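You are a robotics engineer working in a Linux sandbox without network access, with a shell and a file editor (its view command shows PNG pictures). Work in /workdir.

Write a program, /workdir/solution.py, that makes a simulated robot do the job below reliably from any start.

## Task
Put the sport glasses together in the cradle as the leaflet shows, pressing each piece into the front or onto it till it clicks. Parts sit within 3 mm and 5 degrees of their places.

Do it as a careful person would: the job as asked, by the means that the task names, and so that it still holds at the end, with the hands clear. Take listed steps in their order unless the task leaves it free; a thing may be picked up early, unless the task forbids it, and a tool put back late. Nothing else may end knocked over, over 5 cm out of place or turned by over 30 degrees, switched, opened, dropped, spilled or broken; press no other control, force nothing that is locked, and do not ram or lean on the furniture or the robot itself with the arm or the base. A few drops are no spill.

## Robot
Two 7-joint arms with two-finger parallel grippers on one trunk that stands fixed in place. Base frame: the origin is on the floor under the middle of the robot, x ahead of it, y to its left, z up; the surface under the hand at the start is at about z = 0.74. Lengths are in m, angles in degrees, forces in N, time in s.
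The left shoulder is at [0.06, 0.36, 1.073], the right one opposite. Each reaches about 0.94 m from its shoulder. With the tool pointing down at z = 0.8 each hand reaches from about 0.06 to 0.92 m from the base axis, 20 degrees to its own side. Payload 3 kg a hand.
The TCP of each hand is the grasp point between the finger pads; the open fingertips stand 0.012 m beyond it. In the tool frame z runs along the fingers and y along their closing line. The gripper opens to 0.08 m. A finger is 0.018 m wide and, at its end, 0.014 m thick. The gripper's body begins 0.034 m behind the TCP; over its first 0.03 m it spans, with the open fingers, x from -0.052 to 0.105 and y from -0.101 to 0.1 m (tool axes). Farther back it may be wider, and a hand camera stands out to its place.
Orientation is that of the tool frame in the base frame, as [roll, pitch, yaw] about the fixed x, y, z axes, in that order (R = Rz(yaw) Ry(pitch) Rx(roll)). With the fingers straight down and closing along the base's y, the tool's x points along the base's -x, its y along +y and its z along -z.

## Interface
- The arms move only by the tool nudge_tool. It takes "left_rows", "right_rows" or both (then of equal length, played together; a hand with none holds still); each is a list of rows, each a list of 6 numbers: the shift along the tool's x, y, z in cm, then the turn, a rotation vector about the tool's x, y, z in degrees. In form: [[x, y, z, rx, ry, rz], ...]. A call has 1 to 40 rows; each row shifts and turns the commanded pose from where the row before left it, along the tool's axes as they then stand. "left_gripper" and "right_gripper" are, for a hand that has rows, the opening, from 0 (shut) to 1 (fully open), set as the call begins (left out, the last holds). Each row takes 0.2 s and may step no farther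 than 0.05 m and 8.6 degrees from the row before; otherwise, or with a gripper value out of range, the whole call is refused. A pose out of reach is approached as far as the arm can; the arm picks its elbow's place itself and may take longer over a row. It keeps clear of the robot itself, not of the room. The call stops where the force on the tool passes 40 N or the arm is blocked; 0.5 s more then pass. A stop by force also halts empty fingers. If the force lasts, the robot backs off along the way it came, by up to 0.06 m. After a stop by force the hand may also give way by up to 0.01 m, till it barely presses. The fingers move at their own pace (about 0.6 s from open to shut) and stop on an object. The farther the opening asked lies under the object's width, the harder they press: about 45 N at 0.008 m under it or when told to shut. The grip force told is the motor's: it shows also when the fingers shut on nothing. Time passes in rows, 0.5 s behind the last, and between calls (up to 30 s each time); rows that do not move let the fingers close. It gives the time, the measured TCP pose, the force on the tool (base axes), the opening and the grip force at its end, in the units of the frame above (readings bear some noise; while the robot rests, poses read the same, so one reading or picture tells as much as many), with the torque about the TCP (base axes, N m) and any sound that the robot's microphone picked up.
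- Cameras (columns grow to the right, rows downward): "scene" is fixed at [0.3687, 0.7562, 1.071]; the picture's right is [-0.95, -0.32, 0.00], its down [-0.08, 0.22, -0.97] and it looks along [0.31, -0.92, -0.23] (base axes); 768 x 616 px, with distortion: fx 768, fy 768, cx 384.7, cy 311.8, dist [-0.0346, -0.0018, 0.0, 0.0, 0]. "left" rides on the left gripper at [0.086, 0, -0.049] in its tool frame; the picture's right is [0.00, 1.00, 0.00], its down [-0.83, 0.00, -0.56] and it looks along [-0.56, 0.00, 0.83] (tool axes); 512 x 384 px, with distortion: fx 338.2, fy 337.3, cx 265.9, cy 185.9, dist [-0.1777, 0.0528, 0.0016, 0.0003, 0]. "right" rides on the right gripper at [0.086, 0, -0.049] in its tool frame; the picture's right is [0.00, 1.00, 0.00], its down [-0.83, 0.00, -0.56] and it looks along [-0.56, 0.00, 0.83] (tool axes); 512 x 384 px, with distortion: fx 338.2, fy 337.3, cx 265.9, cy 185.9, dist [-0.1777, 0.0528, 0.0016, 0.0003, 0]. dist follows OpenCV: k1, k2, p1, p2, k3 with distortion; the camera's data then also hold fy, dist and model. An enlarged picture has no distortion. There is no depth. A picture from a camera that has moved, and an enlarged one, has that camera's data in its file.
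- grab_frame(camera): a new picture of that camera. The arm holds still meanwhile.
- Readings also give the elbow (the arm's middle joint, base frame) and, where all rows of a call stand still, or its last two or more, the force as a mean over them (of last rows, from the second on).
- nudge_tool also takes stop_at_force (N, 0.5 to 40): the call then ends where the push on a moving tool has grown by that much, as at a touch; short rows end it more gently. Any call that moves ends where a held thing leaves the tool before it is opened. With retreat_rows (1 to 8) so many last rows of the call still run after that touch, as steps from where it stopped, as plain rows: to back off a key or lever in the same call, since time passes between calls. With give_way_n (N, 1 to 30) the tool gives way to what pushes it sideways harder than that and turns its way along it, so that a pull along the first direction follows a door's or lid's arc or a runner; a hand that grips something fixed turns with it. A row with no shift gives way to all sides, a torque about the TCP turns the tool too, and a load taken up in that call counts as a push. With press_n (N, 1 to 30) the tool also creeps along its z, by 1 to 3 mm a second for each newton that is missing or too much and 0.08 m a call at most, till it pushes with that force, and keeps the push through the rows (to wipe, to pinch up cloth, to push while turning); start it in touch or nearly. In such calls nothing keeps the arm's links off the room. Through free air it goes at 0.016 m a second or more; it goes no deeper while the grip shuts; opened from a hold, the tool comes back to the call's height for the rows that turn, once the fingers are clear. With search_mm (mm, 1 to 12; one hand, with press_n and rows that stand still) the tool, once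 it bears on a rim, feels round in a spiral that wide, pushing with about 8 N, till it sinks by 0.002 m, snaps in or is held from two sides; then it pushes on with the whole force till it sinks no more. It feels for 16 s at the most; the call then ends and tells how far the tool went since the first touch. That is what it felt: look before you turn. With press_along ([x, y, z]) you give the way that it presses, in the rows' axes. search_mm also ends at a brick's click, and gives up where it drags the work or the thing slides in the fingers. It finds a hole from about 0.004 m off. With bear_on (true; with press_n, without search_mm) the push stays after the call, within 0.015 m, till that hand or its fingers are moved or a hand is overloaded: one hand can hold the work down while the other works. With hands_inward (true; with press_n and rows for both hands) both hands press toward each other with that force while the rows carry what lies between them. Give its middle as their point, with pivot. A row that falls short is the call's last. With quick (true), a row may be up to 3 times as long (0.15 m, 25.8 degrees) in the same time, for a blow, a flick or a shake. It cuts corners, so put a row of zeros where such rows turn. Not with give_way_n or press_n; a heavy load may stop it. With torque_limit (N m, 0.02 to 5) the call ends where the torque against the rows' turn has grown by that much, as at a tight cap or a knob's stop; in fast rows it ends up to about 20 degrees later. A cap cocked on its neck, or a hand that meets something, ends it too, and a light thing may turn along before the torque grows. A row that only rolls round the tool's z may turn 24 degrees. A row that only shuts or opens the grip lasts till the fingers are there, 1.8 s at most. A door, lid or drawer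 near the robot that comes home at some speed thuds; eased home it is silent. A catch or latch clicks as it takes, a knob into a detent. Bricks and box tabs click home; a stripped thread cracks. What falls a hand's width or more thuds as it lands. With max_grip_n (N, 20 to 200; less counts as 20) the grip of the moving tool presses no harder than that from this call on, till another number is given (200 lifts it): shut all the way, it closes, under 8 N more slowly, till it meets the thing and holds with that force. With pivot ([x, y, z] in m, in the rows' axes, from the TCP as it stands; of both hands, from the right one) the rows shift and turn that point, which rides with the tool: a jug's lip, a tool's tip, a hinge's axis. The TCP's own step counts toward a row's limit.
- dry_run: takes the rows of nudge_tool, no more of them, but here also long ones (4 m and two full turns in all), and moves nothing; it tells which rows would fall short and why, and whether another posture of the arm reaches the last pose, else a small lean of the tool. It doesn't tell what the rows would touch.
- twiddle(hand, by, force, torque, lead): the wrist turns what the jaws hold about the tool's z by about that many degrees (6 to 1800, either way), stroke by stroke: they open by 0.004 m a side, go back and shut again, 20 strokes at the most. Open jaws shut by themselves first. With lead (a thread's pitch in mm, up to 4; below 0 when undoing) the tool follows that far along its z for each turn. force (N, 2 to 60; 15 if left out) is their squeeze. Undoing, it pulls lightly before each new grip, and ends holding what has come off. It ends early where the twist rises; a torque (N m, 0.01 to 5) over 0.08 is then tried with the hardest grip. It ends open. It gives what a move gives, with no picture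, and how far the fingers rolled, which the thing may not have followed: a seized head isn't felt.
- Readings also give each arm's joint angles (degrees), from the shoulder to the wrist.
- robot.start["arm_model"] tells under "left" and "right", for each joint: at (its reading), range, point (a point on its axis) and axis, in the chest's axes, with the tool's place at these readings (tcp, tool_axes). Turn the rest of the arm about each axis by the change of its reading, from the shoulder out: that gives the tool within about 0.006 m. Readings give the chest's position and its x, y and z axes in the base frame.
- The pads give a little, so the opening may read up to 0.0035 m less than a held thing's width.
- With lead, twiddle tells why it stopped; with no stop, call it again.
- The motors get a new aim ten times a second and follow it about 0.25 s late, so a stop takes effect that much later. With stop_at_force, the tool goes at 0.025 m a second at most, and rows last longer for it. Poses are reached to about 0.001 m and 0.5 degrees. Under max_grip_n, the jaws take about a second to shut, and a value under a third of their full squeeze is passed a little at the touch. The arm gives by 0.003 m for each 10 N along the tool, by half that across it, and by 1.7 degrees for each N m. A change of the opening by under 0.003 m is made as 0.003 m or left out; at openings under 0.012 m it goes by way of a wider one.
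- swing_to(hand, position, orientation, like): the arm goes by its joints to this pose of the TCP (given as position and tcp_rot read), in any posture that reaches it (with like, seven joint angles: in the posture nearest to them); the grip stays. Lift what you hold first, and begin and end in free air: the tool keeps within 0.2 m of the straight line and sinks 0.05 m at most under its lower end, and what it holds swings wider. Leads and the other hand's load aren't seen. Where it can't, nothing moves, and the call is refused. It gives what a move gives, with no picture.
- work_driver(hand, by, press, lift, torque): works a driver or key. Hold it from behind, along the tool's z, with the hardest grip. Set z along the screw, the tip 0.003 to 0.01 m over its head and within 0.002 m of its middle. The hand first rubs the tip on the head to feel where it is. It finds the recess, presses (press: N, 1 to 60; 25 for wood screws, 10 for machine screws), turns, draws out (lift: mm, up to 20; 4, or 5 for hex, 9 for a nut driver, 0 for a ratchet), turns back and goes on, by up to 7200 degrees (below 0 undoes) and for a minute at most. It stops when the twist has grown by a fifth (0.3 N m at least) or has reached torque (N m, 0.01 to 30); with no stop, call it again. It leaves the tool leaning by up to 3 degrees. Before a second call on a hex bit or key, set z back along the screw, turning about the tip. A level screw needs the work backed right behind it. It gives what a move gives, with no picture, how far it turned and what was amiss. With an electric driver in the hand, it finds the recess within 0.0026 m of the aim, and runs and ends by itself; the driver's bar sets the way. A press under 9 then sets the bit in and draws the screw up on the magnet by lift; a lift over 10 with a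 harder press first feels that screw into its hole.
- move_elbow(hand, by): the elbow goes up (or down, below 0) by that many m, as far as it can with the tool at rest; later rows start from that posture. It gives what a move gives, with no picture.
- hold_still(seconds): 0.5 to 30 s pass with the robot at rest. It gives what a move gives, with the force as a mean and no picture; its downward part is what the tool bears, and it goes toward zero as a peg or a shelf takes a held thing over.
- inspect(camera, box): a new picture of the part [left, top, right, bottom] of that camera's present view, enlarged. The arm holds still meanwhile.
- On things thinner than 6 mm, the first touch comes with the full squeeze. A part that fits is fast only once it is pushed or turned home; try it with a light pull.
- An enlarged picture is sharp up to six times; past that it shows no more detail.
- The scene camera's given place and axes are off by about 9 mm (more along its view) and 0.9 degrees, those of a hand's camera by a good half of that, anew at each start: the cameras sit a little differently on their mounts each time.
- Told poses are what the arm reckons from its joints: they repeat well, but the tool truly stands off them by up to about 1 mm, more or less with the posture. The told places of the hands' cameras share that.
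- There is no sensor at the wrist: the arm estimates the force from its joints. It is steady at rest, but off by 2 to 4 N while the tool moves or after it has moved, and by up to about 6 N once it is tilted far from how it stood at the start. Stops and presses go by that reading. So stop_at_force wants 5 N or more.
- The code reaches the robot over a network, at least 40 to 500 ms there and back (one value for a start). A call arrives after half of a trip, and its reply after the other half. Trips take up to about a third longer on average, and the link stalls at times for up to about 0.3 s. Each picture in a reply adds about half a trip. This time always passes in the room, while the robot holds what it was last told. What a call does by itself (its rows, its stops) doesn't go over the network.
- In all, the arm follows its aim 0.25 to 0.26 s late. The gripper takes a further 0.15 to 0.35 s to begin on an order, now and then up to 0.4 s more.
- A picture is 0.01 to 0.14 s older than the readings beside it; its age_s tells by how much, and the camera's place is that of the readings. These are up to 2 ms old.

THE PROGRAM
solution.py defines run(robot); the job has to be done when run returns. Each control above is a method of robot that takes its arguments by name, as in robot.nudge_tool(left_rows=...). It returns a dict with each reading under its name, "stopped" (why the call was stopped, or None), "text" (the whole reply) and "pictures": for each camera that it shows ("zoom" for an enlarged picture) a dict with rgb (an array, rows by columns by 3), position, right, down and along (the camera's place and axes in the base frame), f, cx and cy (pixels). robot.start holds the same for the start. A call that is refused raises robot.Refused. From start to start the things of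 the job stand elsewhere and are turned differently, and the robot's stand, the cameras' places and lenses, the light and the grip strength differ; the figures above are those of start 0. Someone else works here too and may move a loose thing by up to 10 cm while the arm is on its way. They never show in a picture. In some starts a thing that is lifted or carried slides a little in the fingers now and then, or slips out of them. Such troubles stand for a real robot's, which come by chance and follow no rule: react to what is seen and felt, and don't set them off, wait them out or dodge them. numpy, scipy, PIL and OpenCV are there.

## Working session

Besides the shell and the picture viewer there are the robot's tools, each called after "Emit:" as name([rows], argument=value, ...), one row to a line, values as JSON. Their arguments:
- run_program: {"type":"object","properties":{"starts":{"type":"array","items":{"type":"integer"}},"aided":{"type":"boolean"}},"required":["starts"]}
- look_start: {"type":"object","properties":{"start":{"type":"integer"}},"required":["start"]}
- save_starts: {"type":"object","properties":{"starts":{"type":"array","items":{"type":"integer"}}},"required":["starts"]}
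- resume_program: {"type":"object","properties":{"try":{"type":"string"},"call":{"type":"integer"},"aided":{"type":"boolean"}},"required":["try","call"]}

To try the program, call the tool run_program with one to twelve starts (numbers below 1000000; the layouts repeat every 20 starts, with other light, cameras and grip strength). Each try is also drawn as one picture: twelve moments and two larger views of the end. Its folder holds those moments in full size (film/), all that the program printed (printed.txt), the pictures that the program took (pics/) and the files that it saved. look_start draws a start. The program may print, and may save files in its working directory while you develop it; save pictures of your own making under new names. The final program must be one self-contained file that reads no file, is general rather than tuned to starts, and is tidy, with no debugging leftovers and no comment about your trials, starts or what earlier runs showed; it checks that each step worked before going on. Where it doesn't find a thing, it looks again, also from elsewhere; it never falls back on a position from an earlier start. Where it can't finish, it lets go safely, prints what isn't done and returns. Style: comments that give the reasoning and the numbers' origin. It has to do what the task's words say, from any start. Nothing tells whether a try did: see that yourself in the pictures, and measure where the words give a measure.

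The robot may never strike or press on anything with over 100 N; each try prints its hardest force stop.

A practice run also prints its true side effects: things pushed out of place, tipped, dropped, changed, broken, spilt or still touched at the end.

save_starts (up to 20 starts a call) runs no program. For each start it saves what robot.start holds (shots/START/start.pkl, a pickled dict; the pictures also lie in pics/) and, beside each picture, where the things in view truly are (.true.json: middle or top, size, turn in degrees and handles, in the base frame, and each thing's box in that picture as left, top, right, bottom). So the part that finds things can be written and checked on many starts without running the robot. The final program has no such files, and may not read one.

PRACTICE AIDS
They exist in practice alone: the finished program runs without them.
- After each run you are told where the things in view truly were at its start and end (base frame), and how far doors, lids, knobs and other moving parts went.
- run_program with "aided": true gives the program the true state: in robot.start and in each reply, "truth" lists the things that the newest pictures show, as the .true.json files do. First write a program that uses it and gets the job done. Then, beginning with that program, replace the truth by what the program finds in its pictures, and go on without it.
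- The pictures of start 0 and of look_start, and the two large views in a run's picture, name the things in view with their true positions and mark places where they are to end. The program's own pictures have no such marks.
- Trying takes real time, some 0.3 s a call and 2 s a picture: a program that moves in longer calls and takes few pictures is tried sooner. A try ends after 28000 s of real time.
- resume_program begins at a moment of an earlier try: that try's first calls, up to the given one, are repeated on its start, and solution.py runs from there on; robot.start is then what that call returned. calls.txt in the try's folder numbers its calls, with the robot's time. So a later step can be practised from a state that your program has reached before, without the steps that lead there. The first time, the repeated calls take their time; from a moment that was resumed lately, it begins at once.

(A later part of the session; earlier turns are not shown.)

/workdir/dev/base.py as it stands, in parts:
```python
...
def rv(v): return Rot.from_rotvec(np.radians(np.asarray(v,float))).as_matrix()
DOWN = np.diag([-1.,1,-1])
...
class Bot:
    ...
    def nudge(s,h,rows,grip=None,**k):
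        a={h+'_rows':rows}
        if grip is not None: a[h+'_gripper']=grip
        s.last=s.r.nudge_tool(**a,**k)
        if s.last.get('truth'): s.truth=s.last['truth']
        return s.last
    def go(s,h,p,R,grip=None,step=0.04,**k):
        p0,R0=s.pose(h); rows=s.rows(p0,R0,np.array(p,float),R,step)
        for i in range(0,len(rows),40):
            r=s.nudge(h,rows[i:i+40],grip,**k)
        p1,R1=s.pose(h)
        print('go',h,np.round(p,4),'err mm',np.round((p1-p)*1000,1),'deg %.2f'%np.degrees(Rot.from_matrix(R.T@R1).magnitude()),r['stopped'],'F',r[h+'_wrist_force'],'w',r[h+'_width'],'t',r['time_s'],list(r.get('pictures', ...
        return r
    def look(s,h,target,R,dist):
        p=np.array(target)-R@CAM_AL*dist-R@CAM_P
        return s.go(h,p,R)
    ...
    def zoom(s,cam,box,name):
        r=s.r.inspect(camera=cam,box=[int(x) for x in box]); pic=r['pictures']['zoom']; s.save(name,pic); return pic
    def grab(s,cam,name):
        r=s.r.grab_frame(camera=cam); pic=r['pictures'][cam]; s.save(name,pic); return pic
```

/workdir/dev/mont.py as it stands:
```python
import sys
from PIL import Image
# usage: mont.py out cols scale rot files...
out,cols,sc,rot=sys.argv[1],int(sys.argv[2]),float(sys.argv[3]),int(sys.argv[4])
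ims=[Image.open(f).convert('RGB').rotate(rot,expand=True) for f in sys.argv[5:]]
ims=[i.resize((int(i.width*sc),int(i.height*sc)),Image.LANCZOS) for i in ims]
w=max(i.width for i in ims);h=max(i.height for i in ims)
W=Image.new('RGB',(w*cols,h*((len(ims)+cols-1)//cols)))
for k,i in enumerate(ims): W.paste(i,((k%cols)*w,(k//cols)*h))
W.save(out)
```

View /workdir/v/m.png

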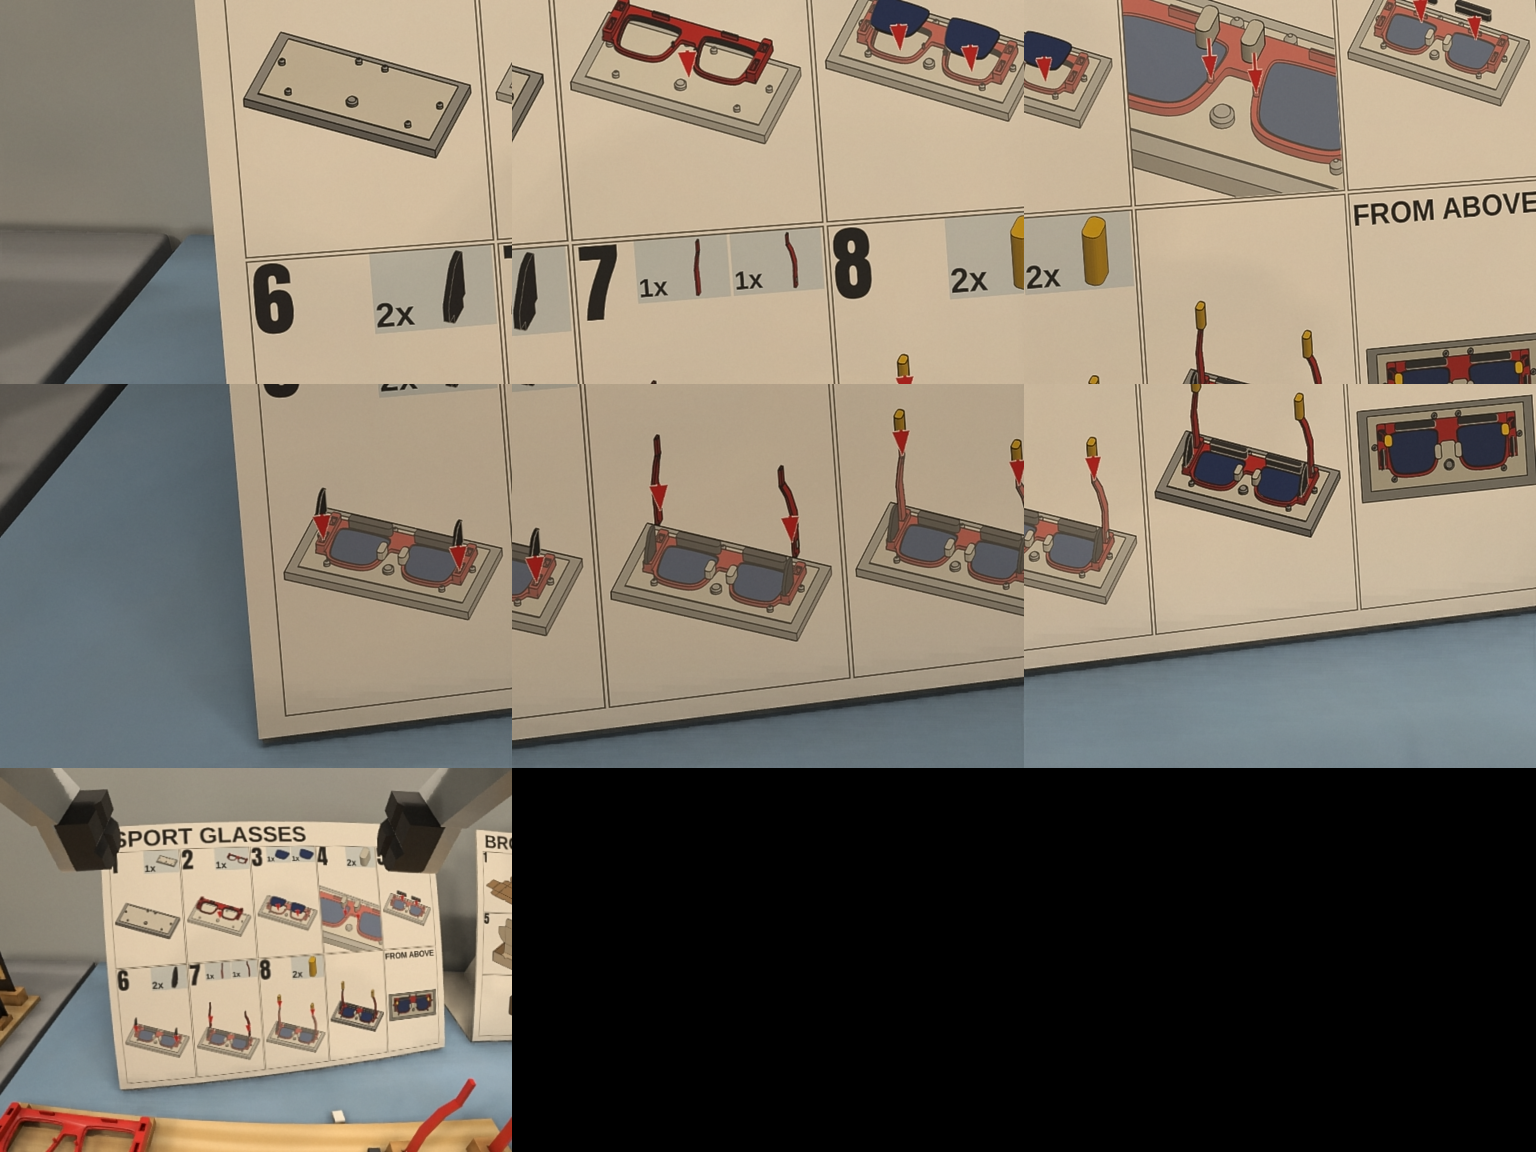

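```bash
cd /workdir; cat > dev/e2.py <<'E'
def run(robot):
    b=Bot(robot)
    T={}
    for t in robot.start['truth']: T.setdefault(t['name'],[]).append(t)
    R=rv([0,-25,0])@DOWN
    r=b.look('left',[0.78,0.1,0.87],R,0.36)
    P=[(148,152),(218,146),(288,143),(352,148),(407,140),(157,270),(228,262),(297,255),(357,240),(412,237),(355,90),(290,90),(400,90)]
    for k,(x,y) in enumerate(P):
        x,y=512-x,384-y
        w=32 if k in(3,9) else 42
        b.zoom('left',[x-w,y-w*.75,x+w,y+w*.75],'panel%02d'%k)
    Z=rv([0,0,-2])
    def shot(h,name,tg,R,dist,ws=(42,),offs=((0,0),)):
        b.look(h,tg,R,dist)
        b.grab(h,name)
        k=0
        for w in ws:
          for ox,oy in offs:
            b.zoom(h,[266+ox-w,186+oy-w*.75,266+ox+w,186+oy+w*.75],name+'_%d'%k);k+=1
    top=Z@rv([0,34.15,0])@DOWN
    obl=Z@DOWN
    f=np.array(T['frame front'][0]['centre'])
    shot('left','front_top',f,top,0.17,(64,),((-100,-20),(0,-20),(100,-20),(-100,30),(0,30),(100,30)))
    shot('left','front_obl',f,obl,0.17,(64,),((-100,0),(0,0),(100,0)))
    shot('left','lensR_top',T['right mirror lens'][0]['centre'],top,0.17,(80,))
    shot('left','lensR_obl',T['right mirror lens'][0]['centre'],Z@rv([0,-25,0])@DOWN,0.2,(80,))
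    shot('left','lensL_top',T['left mirror lens'][0]['centre'],top,0.17,(80,))
    shot('left','cradle_top',T['glazing cradle'][0]['centre'],top,0.2,(170,))
    shot('left','cradle_obl',T['glazing cradle'][0]['centre'],obl,0.2,(170,64))
    n=np.array([0.371,0.054,0.753])
    shot('left','nose_top',n,top,0.15,(32,))
    for a in (-60,0,60,120):
        shot('left','nose_%d'%a,n,rv([0,0,a])@rv([0,-10,0])@DOWN,0.15,(32,))
E
cat dev/base.py dev/e2.py > solution.py
```

```text
(no output)
```

Emit:
run_program(starts=[4], aided=true)

```text
start 4: the program ran to its end; ended at 41 s after 58 calls; force stops 0; side effects: none; picture: runs/004_start4/film.png
truly, at the start (base frame, m): frame front middle [0.636, 0.267, 0.767], turned -92.0 degrees; left mirror lens middle [0.52, 0.241, 0.764], turned -92.0 degrees; nose pad middle [0.685, 0.001, 0.744], turned -84.0 degrees; brow pad middle [0.416, -0.212, 0.746], turned -155.0 degrees; side shield middle [0.539, -0.13, 0.772], turned -92.0 degrees; left sport temple middle [0.618, -0.127, 0.816], turned -92.0 degrees; ear grip middle [0.325, -0.02, 0.744], turned -88.0 degrees; right mirror lens middle [0.522, 0.326, 0.764], turned -92.0 degrees; nose pad middle [0.371, 0.054, 0.753], turned -32.0 degrees; brow pad middle [0.619, -0.023, 0.753], turned -3.0 degrees; side shield middle [0.541, -0.044, 0.772], turned -92.0 degrees; right sport temple middle [0.62, -0.052, 0.816], turned -92.0 degrees; ear grip middle [0.622, -0.182, 0.749], turned -92.0 degrees; brown mailer left lid wing middle [0.561, -0.277, 0.741], turned to 0.0 degrees (shut 90.0, open 0.0); glazing cradle middle [0.532, 0.098, 0.759], turned -92.0 degrees; brown mailer tuck flap middle [0.678, -0.351, 0.741], turned to -0.0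 degrees (shut 90.0, open 0.0)
truly, at the end (base frame, m): frame front middle [0.636, 0.267, 0.767], turned -92.0 degrees; left mirror lens middle [0.52, 0.241, 0.764], turned -92.0 degrees; nose pad middle [0.685, 0.001, 0.744], turned -84.0 degrees; brow pad middle [0.416, -0.212, 0.746], turned -155.0 degrees; side shield middle [0.539, -0.13, 0.772], turned -92.0 degrees; left sport temple middle [0.618, -0.127, 0.816], turned -92.0 degrees; ear grip middle [0.325, -0.02, 0.744], turned -88.0 degrees; right mirror lens middle [0.522, 0.326, 0.764], turned -92.0 degrees; nose pad middle [0.371, 0.054, 0.753], turned -32.0 degrees; brow pad middle [0.619, -0.023, 0.753], turned -3.0 degrees; side shield middle [0.541, -0.044, 0.772], turned -92.0 degrees; right sport temple middle [0.62, -0.052, 0.816], turned -92.0 degrees; ear grip middle [0.622, -0.182, 0.749], turned -92.0 degrees; glasses job board middle [0.507, 0.099, 0.754], turned -92.0 degrees; glazing cradle middle [0.532, 0.098, 0.759], turned -92.0 degrees; brown mailer left lid wing middle [0.561, -0.277, 0.741], turned to 0.0 degrees (shut 90.0, open 0.0)
truly, parts that move: brown mailer left lid wing turns from 90 (shut) to 0 (open) degrees: 0 at the start, 0 to 0 on the way, 0 at the end; brown mailer tuck flap turns from 90 (shut) to 0 (open) degrees: -0 at the start, -0 to -0 on the way, -0 at the end
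go left [0.5696 0.1    1.0465] err mm [-0.2  0.1  0.2] deg 0.32 None F [0.0, 0.3, -1.3] w 0.0799 t 1.4 []
go left [0.6796 0.2655 0.8482] err mm [ 0.5 -0.7  1.2] deg 0.21 None F [-0.9, -0.8, 0.9] w 0.0799 t 7.3 []
go left [0.6266 0.2673 0.8587] err mm [0.5 1.5 0. ] deg 0.36 None F [0.5, -1.3, -2.0] w 0.0799 t 11.0 []
go left [0.5656 0.3245 0.8452] err mm [-0.4 -0.2  0.7] deg 0.18 None F [-0.1, 0.2, -1.0] w 0.0799 t 14.0 []
go left [0.449  0.3285 0.8585] err mm [-0.3  0.6 -0.2] deg 0.57 None F [0.1, -0.3, -1.2] w 0.0799 t 18.6 []
go left [0.5636 0.2395 0.8452] err mm [-0.2 -1.2  1.2] deg 0.43 None F [-0.4, -0.4, -1.4] w 0.0799 t 21.6 []
go left [0.5756 0.0965 0.8702] err mm [ 1.3 -0.2 -0.5] deg 0.22 None F [0.0, 0.3, -0.8] w 0.0799 t 23.7 []
go left [0.5057 0.0989 0.8755] err mm [-0.3  0.4 -0.1] deg 0.41 None F [-0.7, 0.2, -1.2] w 0.0799 t 26.1 []
go left [0.4146 0.0525 0.8142] err mm [-0.6 -0.8  0.7] deg 0.30 None F [1.1, 0.4, -1.1] w 0.0799 t 28.5 []
go left [0.3654 0.0638 0.8273] err mm [ 0.3  0.8 -0.5] deg 0.42 None F [1.3, 0.2, -0.4] w 0.0799 t 31.5 []
go left [0.3597 0.054  0.8273] err mm [ 0.3 -0.6  0.6] deg 0.48 None F [0.0, -0.2, -0.3] w 0.0799 t 34.5 []
go left [0.3654 0.0442 0.8273] err mm [-0.2  0.7 -0.6] deg 0.24 None F [-0.7, 1.4, -0.2] w 0.0799 t 37.3 []
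go left [0.3766 0.0442 0.8273] err mm [ 0.3 -0.9  1. ] deg 0.24 None F [-1.5, 0.4, -0.8] w 0.0799 t 40.2 []
```

```bash
cd /workdir/runs/004_start4; python3 ../../dev/mont.py ../../v/m.png 3 1.2 180 panel0[1-9].png; python3 ../../dev/mont.py ../../v/m2.png 3 1.2 180 front_top_{2,1,0,5,4,3}.png front_obl_{2,1,0}.png
```

```text
(no output)
```

View /workdir/v/m.png

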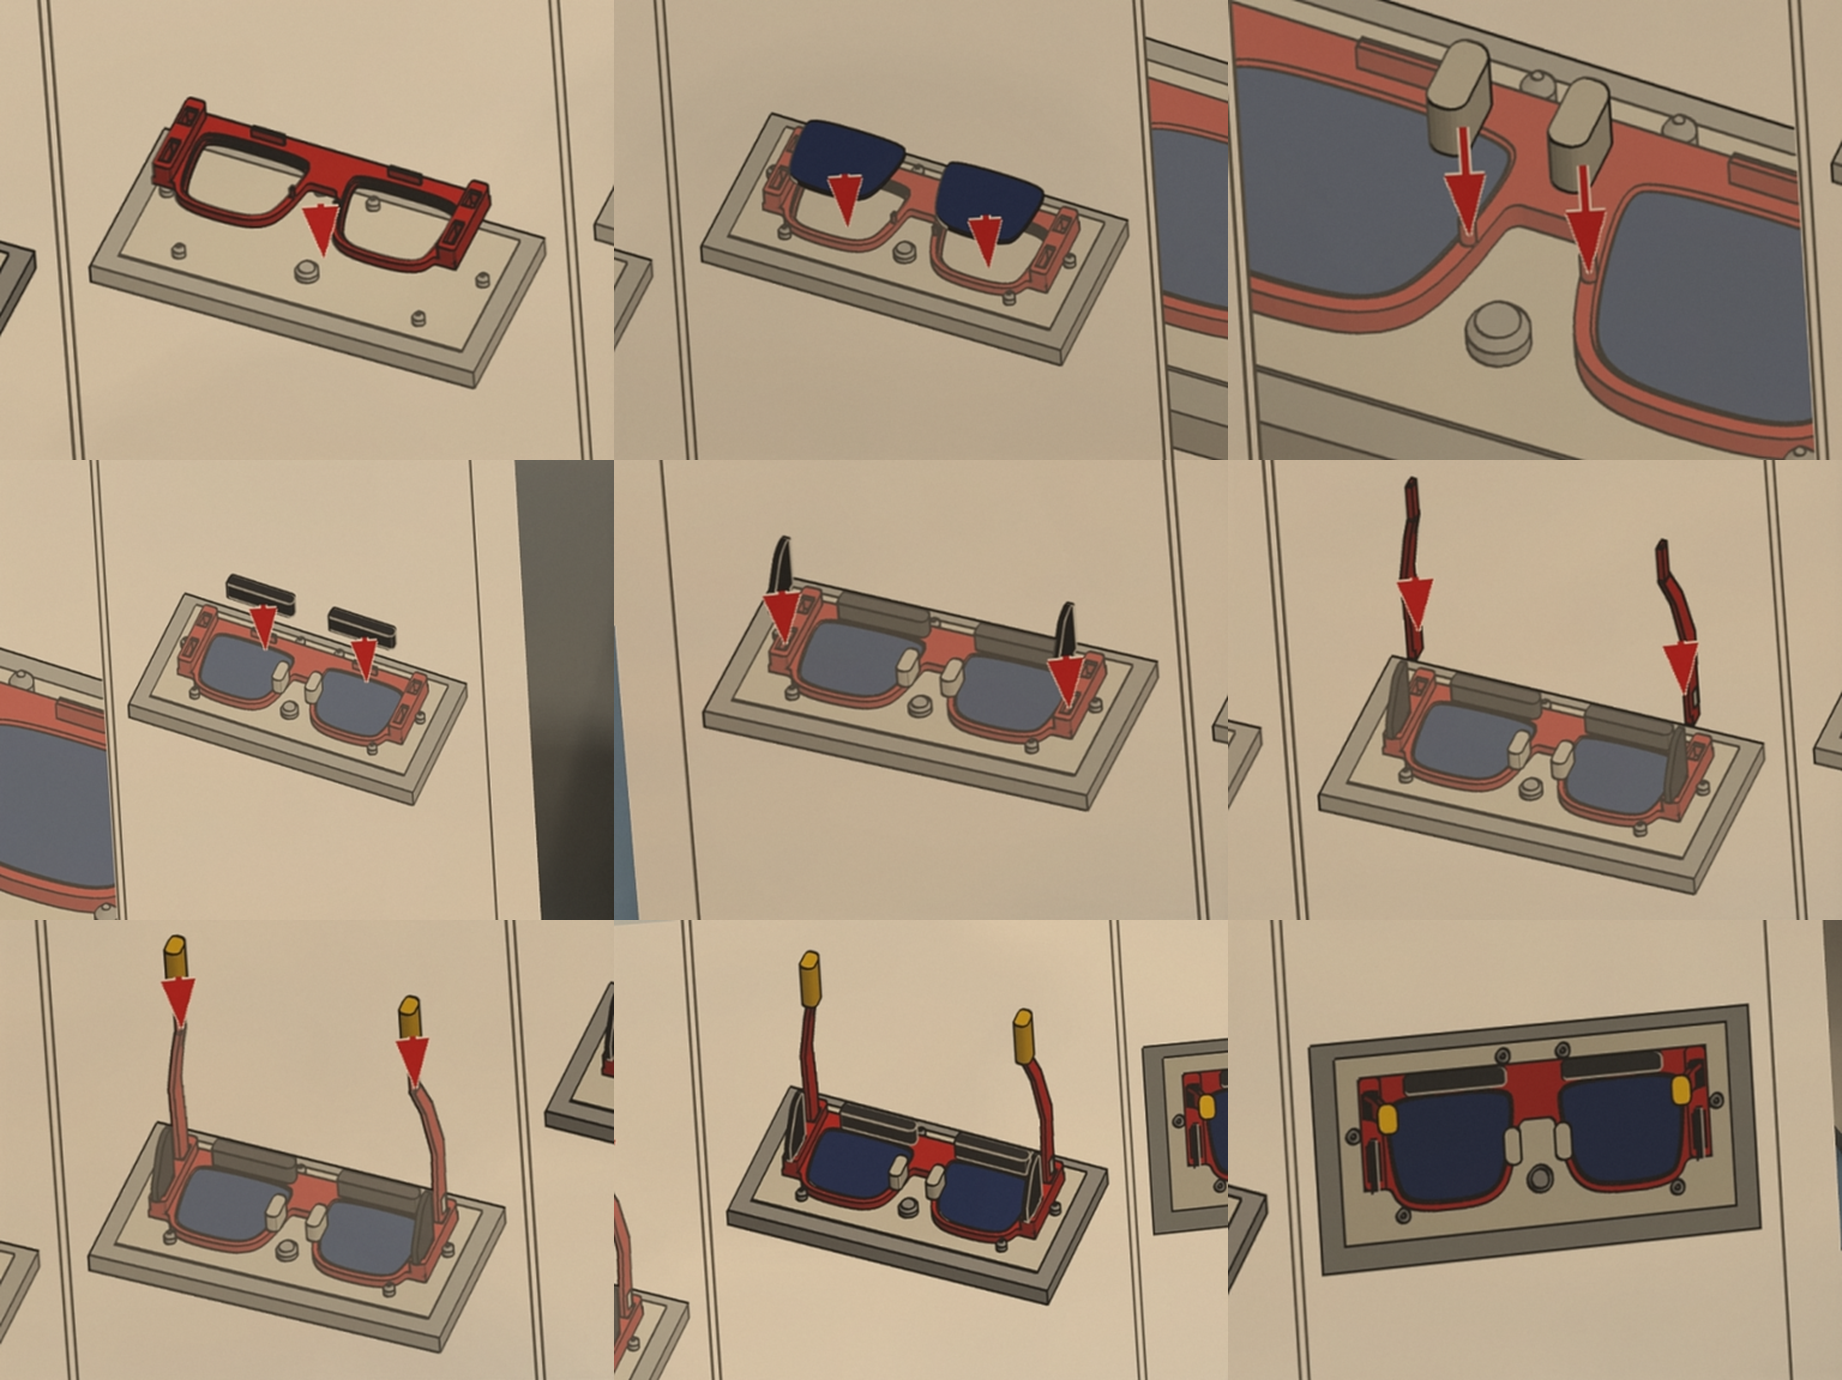

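View /workdir/v/m2.png

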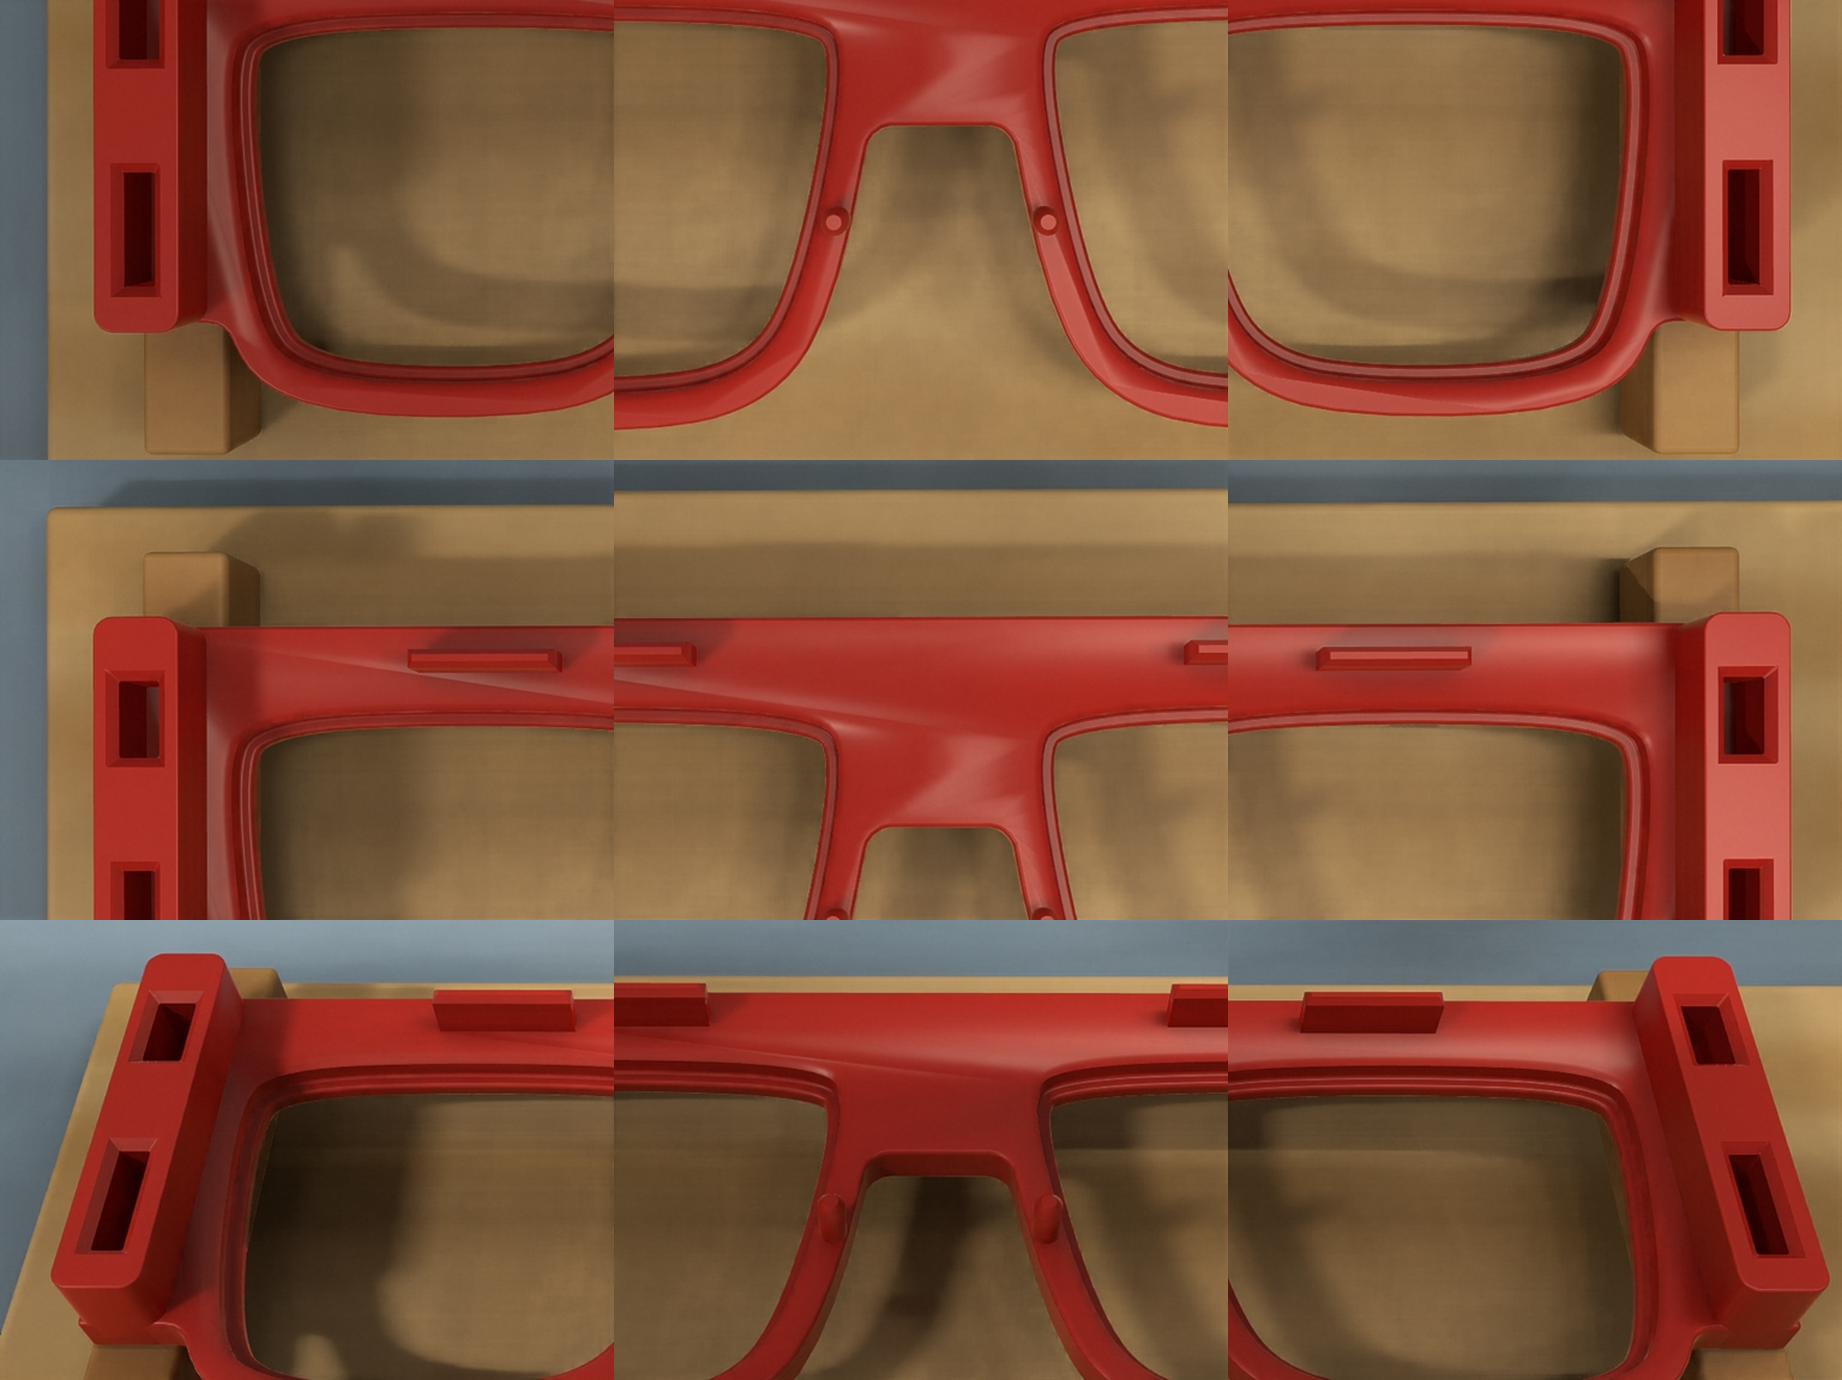

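```bash
cd /workdir/runs/004_start4; python3 ../../dev/mont.py ../../v/m.png 4 0.9 180 lensR_top_0.png lensR_obl_0.png lensL_top_0.png cradle_top_0.png cradle_obl_0.png cradle_obl_1.png nose_top_0.png nose_-60_0.png nose_0_0.png nose_60_0.png nose_120_0.png nose_0.png
```

```text
(no output)
```

View /workdir/v/m.png

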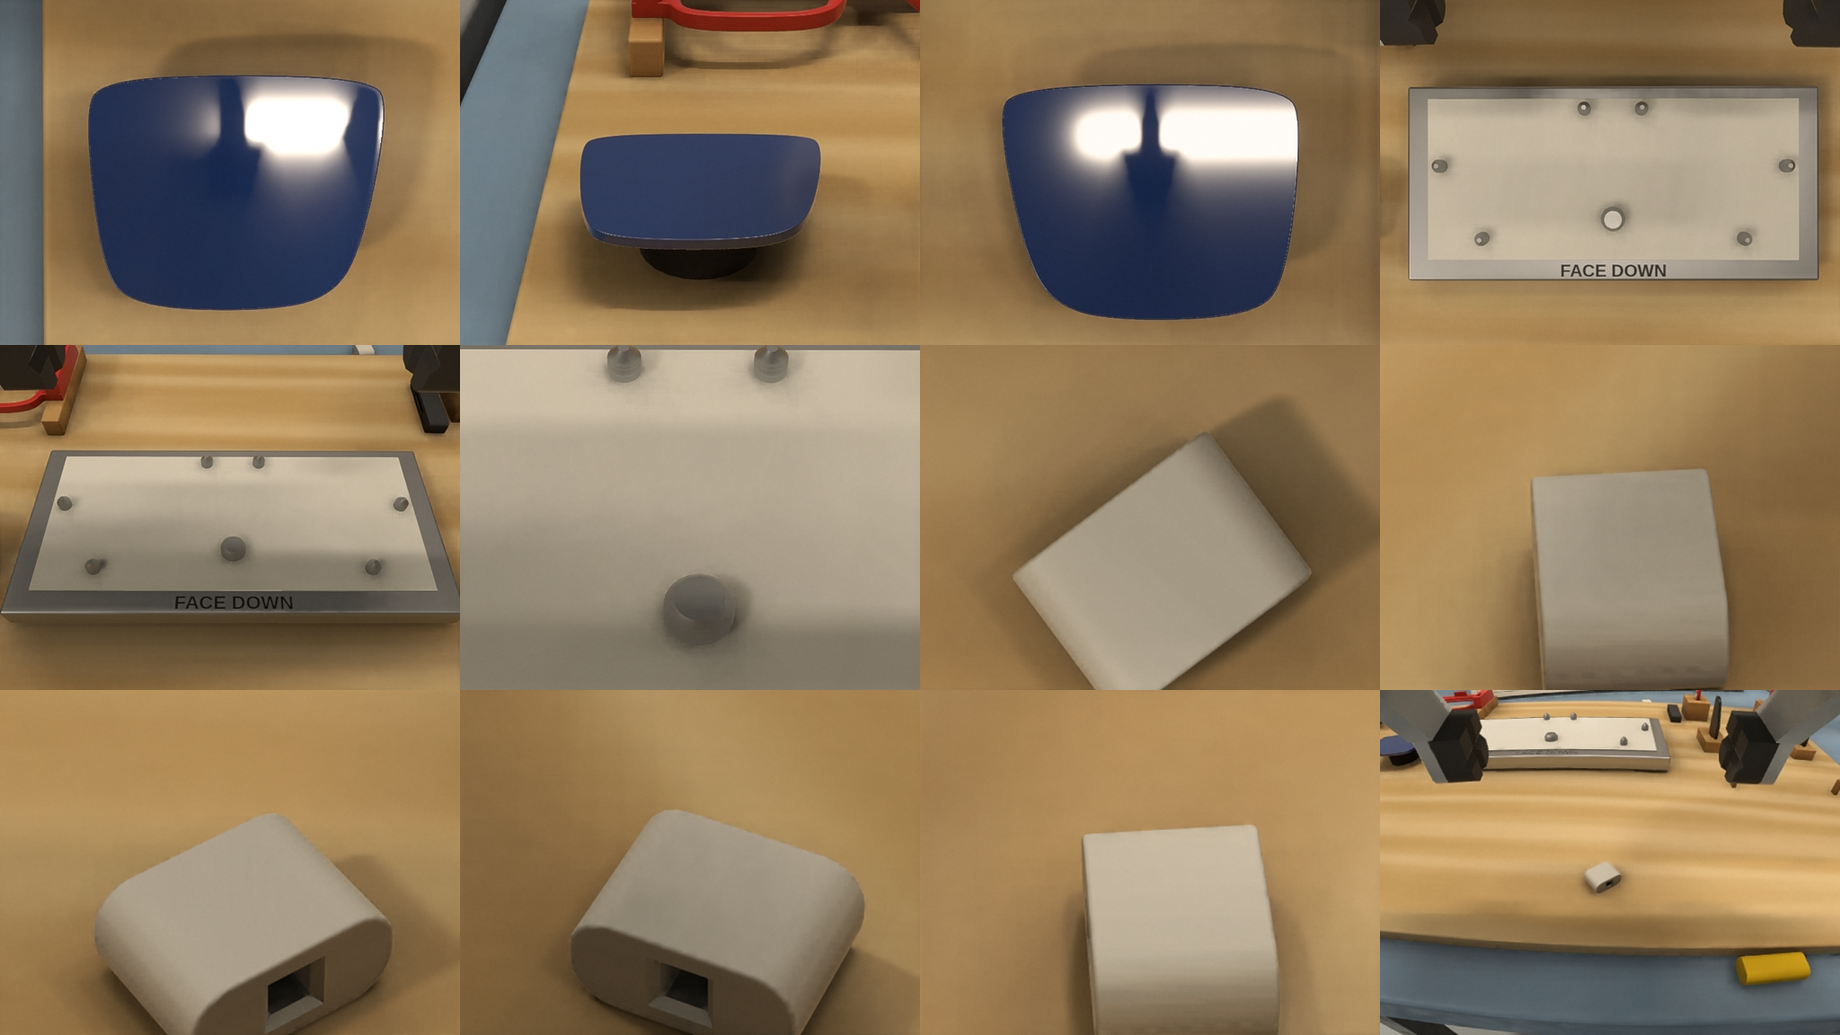

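```bash
cd /workdir; cat > dev/e3.py <<'E'
def run(robot):
    b=Bot(robot)
    T={}
    for t in robot.start['truth']: T.setdefault(t['name'],[]).append(t)
    def shot(h,name,tg,R,dist,ws=(42,),offs=((0,0),)):
        b.look(h,tg,R,dist)
        k=0
        for w in ws:
          for ox,oy in offs:
            b.zoom(h,[266+ox-w,186+oy-w*.75,266+ox+w,186+oy+w*.75],name+'_%d'%k);k+=1
    Z=rv([0,0,-1])
    top=Z@rv([0,34.15,0])@DOWN
    b.go('left',[0.5,0.35,1.0],DOWN)
    h='right'
    n=np.array([0.46,-0.018,0.753])
    shot(h,'ear_top',n,top,0.16,(50,))
    for a in (-74,16,106):
        shot(h,'ear_%d'%a,n,rv([0,0,a])@rv([0,-15,0])@DOWN,0.15,(50,))
    b.go(h,[0.45,-0.1,0.92],DOWN)
    n=np.array([0.504,-0.162,0.753])
    shot(h,'brow_top',n,top,0.17,(70,))
    for a in (-82,0,98):
        shot(h,'brow_%d'%a,n,rv([0,0,a])@rv([0,-15,0])@DOWN,0.16,(70,))
    b.go(h,[0.45,-0.15,0.95],DOWN)
    sh=sorted([t['centre'] for t in T['side shield']],key=lambda c:c[1])[0]
    shot(h,'shield_0',sh,rv([0,-20,0])@DOWN,0.2,(64,))
    b.go(h,[0.5,-0.2,0.95],DOWN)
    shot(h,'shield_90',sh,rv([0,0,70])@rv([0,-25,0])@DOWN,0.2,(64,))
    tp=T['left sport temple'][0]['centre']
    shot(h,'temple_90',tp,rv([0,0,80])@rv([0,-30,0])@DOWN,0.25,(130,50),((0,0),(0,-60),(0,70)))
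    b.go(h,[0.5,-0.2,0.97],DOWN)
    shot(h,'temple_0',tp,rv([0,-30,0])@DOWN,0.27,(130,50),((0,0),(0,-60),(0,70)))
    b.go(h,[0.5,-0.2,0.97],DOWN)
    for g in (1,0.5,0.2,0):
        r=b.nudge(h,[[0]*6]*5,g); print(g,r['right_width'],r['right_finger_force'])
        b.grab(h,'grip_%d'%(g*100))
    b.zoom(h,[206,270,326,360],'grip_zoom')
    b.nudge(h,[[0]*6]*5,0.25)
    b.go(h,[0.5,-0.08,0.92],rv([0,0,30])@rv([0,-0,0])@DOWN)
    for a in (0,1):
        shot('left','fing_%d'%a,[0.5,-0.08,0.93],rv([0,0,-90])@rv([0,-50,0])@DOWN,0.27,(60,120))
        b.go(h,[0.5,-0.08,0.92],rv([0,0,90*a])@DOWN)
    shot('left','fing_2',[0.5,-0.08,0.93],rv([0,0,-90])@rv([0,-50,0])@DOWN,0.27,(60,120))
E
cat dev/base.py dev/e3.py > solution.py
```

```text
(no output)
```

Emit:
run_program(starts=[6], aided=true)

```text
start 6: the program ran to its end; ended at 83 s after 62 calls; force stops 0; side effects: none; picture: runs/005_start6/film.png
truly, at the start (base frame, m): frame front middle [0.723, 0.263, 0.767], turned -91.0 degrees; left mirror lens middle [0.606, 0.236, 0.764], turned -91.0 degrees; nose pad middle [0.436, 0.211, 0.753], turned -3.0 degrees; brow pad middle [0.431, -0.175, 0.751], turned -49.0 degrees; side shield middle [0.627, -0.135, 0.772], turned -91.0 degrees; left sport temple middle [0.707, -0.132, 0.816], turned -91.0 degrees; ear grip middle [0.662, -0.128, 0.753], turned 71.0 degrees; right mirror lens middle [0.608, 0.321, 0.764], turned -91.0 degrees; nose pad middle [0.703, 0.095, 0.753], turned -33.0 degrees; brow pad middle [0.504, -0.162, 0.753], turned -172.0 degrees; side shield middle [0.629, -0.049, 0.772], turned -91.0 degrees; right sport temple middle [0.709, -0.057, 0.816], turned -91.0 degrees; ear grip middle [0.46, -0.018, 0.753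], turned -74.0 degrees; glazing cradle middle [0.619, 0.093, 0.759], turned -91.0 degrees; glasses job board middle [0.594, 0.094, 0.754], turned -91.0 degrees; brown mailer left inner wall middle [0.552, -0.226, 0.741], turned to 0.0 degrees (shut 90.0, open 0.0)
truly, at the end (base frame, m): frame front middle [0.723, 0.263, 0.767], turned -91.0 degrees; left mirror lens middle [0.606, 0.236, 0.764], turned -91.0 degrees; nose pad middle [0.436, 0.211, 0.753], turned -3.0 degrees; brow pad middle [0.431, -0.175, 0.751], turned -49.0 degrees; side shield middle [0.627, -0.135, 0.772], turned -91.0 degrees; left sport temple middle [0.707, -0.132, 0.816], turned -91.0 degrees; ear grip middle [0.662, -0.128, 0.753], turned 71.0 degrees; right mirror lens middle [0.608, 0.321, 0.764], turned -91.0 degrees; nose pad middle [0.703, 0.095, 0.753], turned -33.0 degrees; brow pad middle [0.504, -0.162, 0.753], turned -172.0 degrees; side shield middle [0.629, -0.049, 0.772], turned -91.0 degrees; right sport temple middle [0.709, -0.057, 0.816], turned -91.0 degrees; ear grip middle [0.46, -0.018, 0.753], turned -74.0 degrees; brown mailer left inner wall middle [0.552, -0.226, 0.741], turned to 0.0 degrees (shut 90.0, open 0.0); brown mailer left wall top middle [0.551, -0.261, 0.741], turned to 0.0 degrees (shut 90.0, open 0.0); glazing cradle middle [0.619, 0.093, 0.759], turned -91.0 degrees
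truly, parts that move: brown mailer left inner wall turns from 90 (shut) to 0 (open) degrees: 0 at the start, 0 to 0 on the way, 0 at the end; brown mailer left wall top turns from 90 (shut) to 0 (open) degrees: 0 at the start, 0 to 0 on the way, 0 at the end; brown mailer left front ear turns from 90 (shut) to 0 (open) degrees: -0 at the start, -0 to -0 on the way, -0 at the end; brown mailer left outer wall turns from 90 (shut) to 0 (open) degrees: -0 at the start, -0 to -0 on the way, -0 at the end; brown mailer left back ear turns from 90 (shut) to 0 (open) degrees: 0 at the start, 0 to 0 on the way, 0 at the end; brown mailer left lid wing turns from 90 (shut) to 0 (open) degrees: 0 at the start, 0 to 0 on the way, 0 at the end
]
go right [ 0.5036 -0.0188  0.8242] err mm [-0.7  0.4  0. ] deg 0.17 None F [-1.0, -0.2, 2.4] w 0.08 t 4.1 []
go right [ 0.4551 -0.001   0.826 ] err mm [-0.1 -0.5  0.6] deg 0.36 None F [-0.5, -0.1, 0.3] w 0.08 t 7.6 []
go right [ 0.443  -0.0229  0.826 ] err mm [ 0.3 -0.   0.2] deg 0.72 None F [-1.5, -0.5, 2.4] w 0.08 t 11.4 []
go right [ 0.4649 -0.035   0.826 ] err mm [-0.1 -0.2 -0.4] deg 0.19 None F [0.1, -1.8, 0.7] w 0.08 t 15.0 []
go right [ 0.45 -0.1   0.92] err mm [-0.1 -0.4  0. ] deg 0.40 None F [-0.2, 0.6, 0.9] w 0.08 t 19.1 []
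go right [ 0.5476 -0.1628  0.8342] err mm [ 0.1  1.  -0.4] deg 0.52 None F [-0.9, -0.4, -0.2] w 0.08 t 20.8 []
go right [ 0.5005 -0.137   0.8326] err mm [ 0.2 -0.7 -1.2] deg 0.55 None F [1.4, -0.7, 0.6] w 0.08 t 24.8 []
go right [ 0.4787 -0.162   0.8326] err mm [-0.   0.8  0.9] deg 0.16 None F [1.2, -0.4, 0.4] w 0.08 t 28.2 []
go right [ 0.5075 -0.187   0.8326] err mm [-0.4 -0.1 -0.3] deg 0.20 None F [0.0, 2.8, 1.3] w 0.08 t 32.1 []
go right [ 0.45 -0.15  0.95] err mm [0.4 0.8 0.4] deg 0.37 None F [1.1, 0.1, 0.2] w 0.08 t 36.0 []
go right [ 0.5625 -0.135   0.8725] err mm [ 0.7 -0.6  0.9] deg 0.15 None F [-1.6, -0.6, 0.1] w 0.08 t 37.6 []
go right [ 0.5  -0.2   0.95] err mm [-1.  -0.8 -1.5] deg 0.55 None F [-1.8, 1.4, 1.4] w 0.08 t 39.5 []
go right [ 0.602  -0.2036  0.8665] err mm [-0.3  0.9 -0.3] deg 0.54 None F [-0.9, 0.0, 0.3] w 0.08 t 42.3 []
go right [ 0.6851 -0.2561  0.9255] err mm [-0.1 -1.5 -0.1] deg 0.30 None F [-1.0, 0.7, -0.3] w 0.08 t 44.1 []
go right [ 0.5  -0.2   0.97] err mm [0.1 1.  0.2] deg 0.64 None F [1.8, 0.7, -0.5] w 0.08 t 49.6 []
go right [ 0.563  -0.132   0.9343] err mm [-0.5  0.6  0.2] deg 0.57 None F [-1.5, 1.0, -0.4] w 0.08 t 51.2 []
go right [ 0.5  -0.2   0.97] err mm [ 0.  -0.7 -1.1] deg 0.41 None F [1.5, 0.6, -0.7] w 0.08 t 55.4 []
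1 0.08 0.1
0.5 0.0401 0.0
0.2 0.016 0.1
0 0.0 24.8
go right [ 0.5  -0.08  0.92] err mm [-0.2  0.3 -0.2] deg 0.25 None F [1.0, -2.5, -0.8] w 0.0199 t 70.0 []
go left [0.5    0.0958 0.9919] err mm [0.5 0.5 0.6] deg 0.22 None F [0.6, 1.3, -2.4] w 0.08 t 73.3 []
go right [ 0.5  -0.08  0.92] err mm [ 0.7 -0.1  0.4] deg 0.22 None F [-1.1, -0.6, 2.1] w 0.0199 t 75.8 []
go left [0.5    0.0958 0.9919] err mm [ 0.  -0.4 -0.6] deg 0.21 None F [0.7, 0.9, -2.4] w 0.08 t 76.8 []
go right [ 0.5  -0.08  0.92] err mm [ 0.2 -0.3  0.3] deg 0.32 None F [0.5, -0.4, 0.1] w 0.0199 t 80.8 []
go left [0.5    0.0958 0.9919] err mm [0.5 0.  0.2] deg 0.54 None F [0.6, 1.5, -2.1] w 0.08 t 81.8 []
```

```bash
cd /workdir/runs/005_start6; python3 ../../dev/mont.py ../../v/m.png 4 0.9 180 ear_top_0.png ear_-74_0.png ear_16_0.png ear_106_0.png brow_top_0.png brow_-82_0.png brow_0_0.png brow_98_0.png shield_0_0.png shield_90_0.png temple_90_0.png temple_90_4.png temple_90_5.png temple_0_0.png temple_0_4.png temple_0_5.png;  python3 ../../dev/mont.py ../../v/m2.png 4 0.9 180 grip_100.png grip_20.png grip_0.png grip_zoom.png fing_0_0.png fing_1_0.png fing_1_1.png fing_2_0.png
```

```text
(no output)
```

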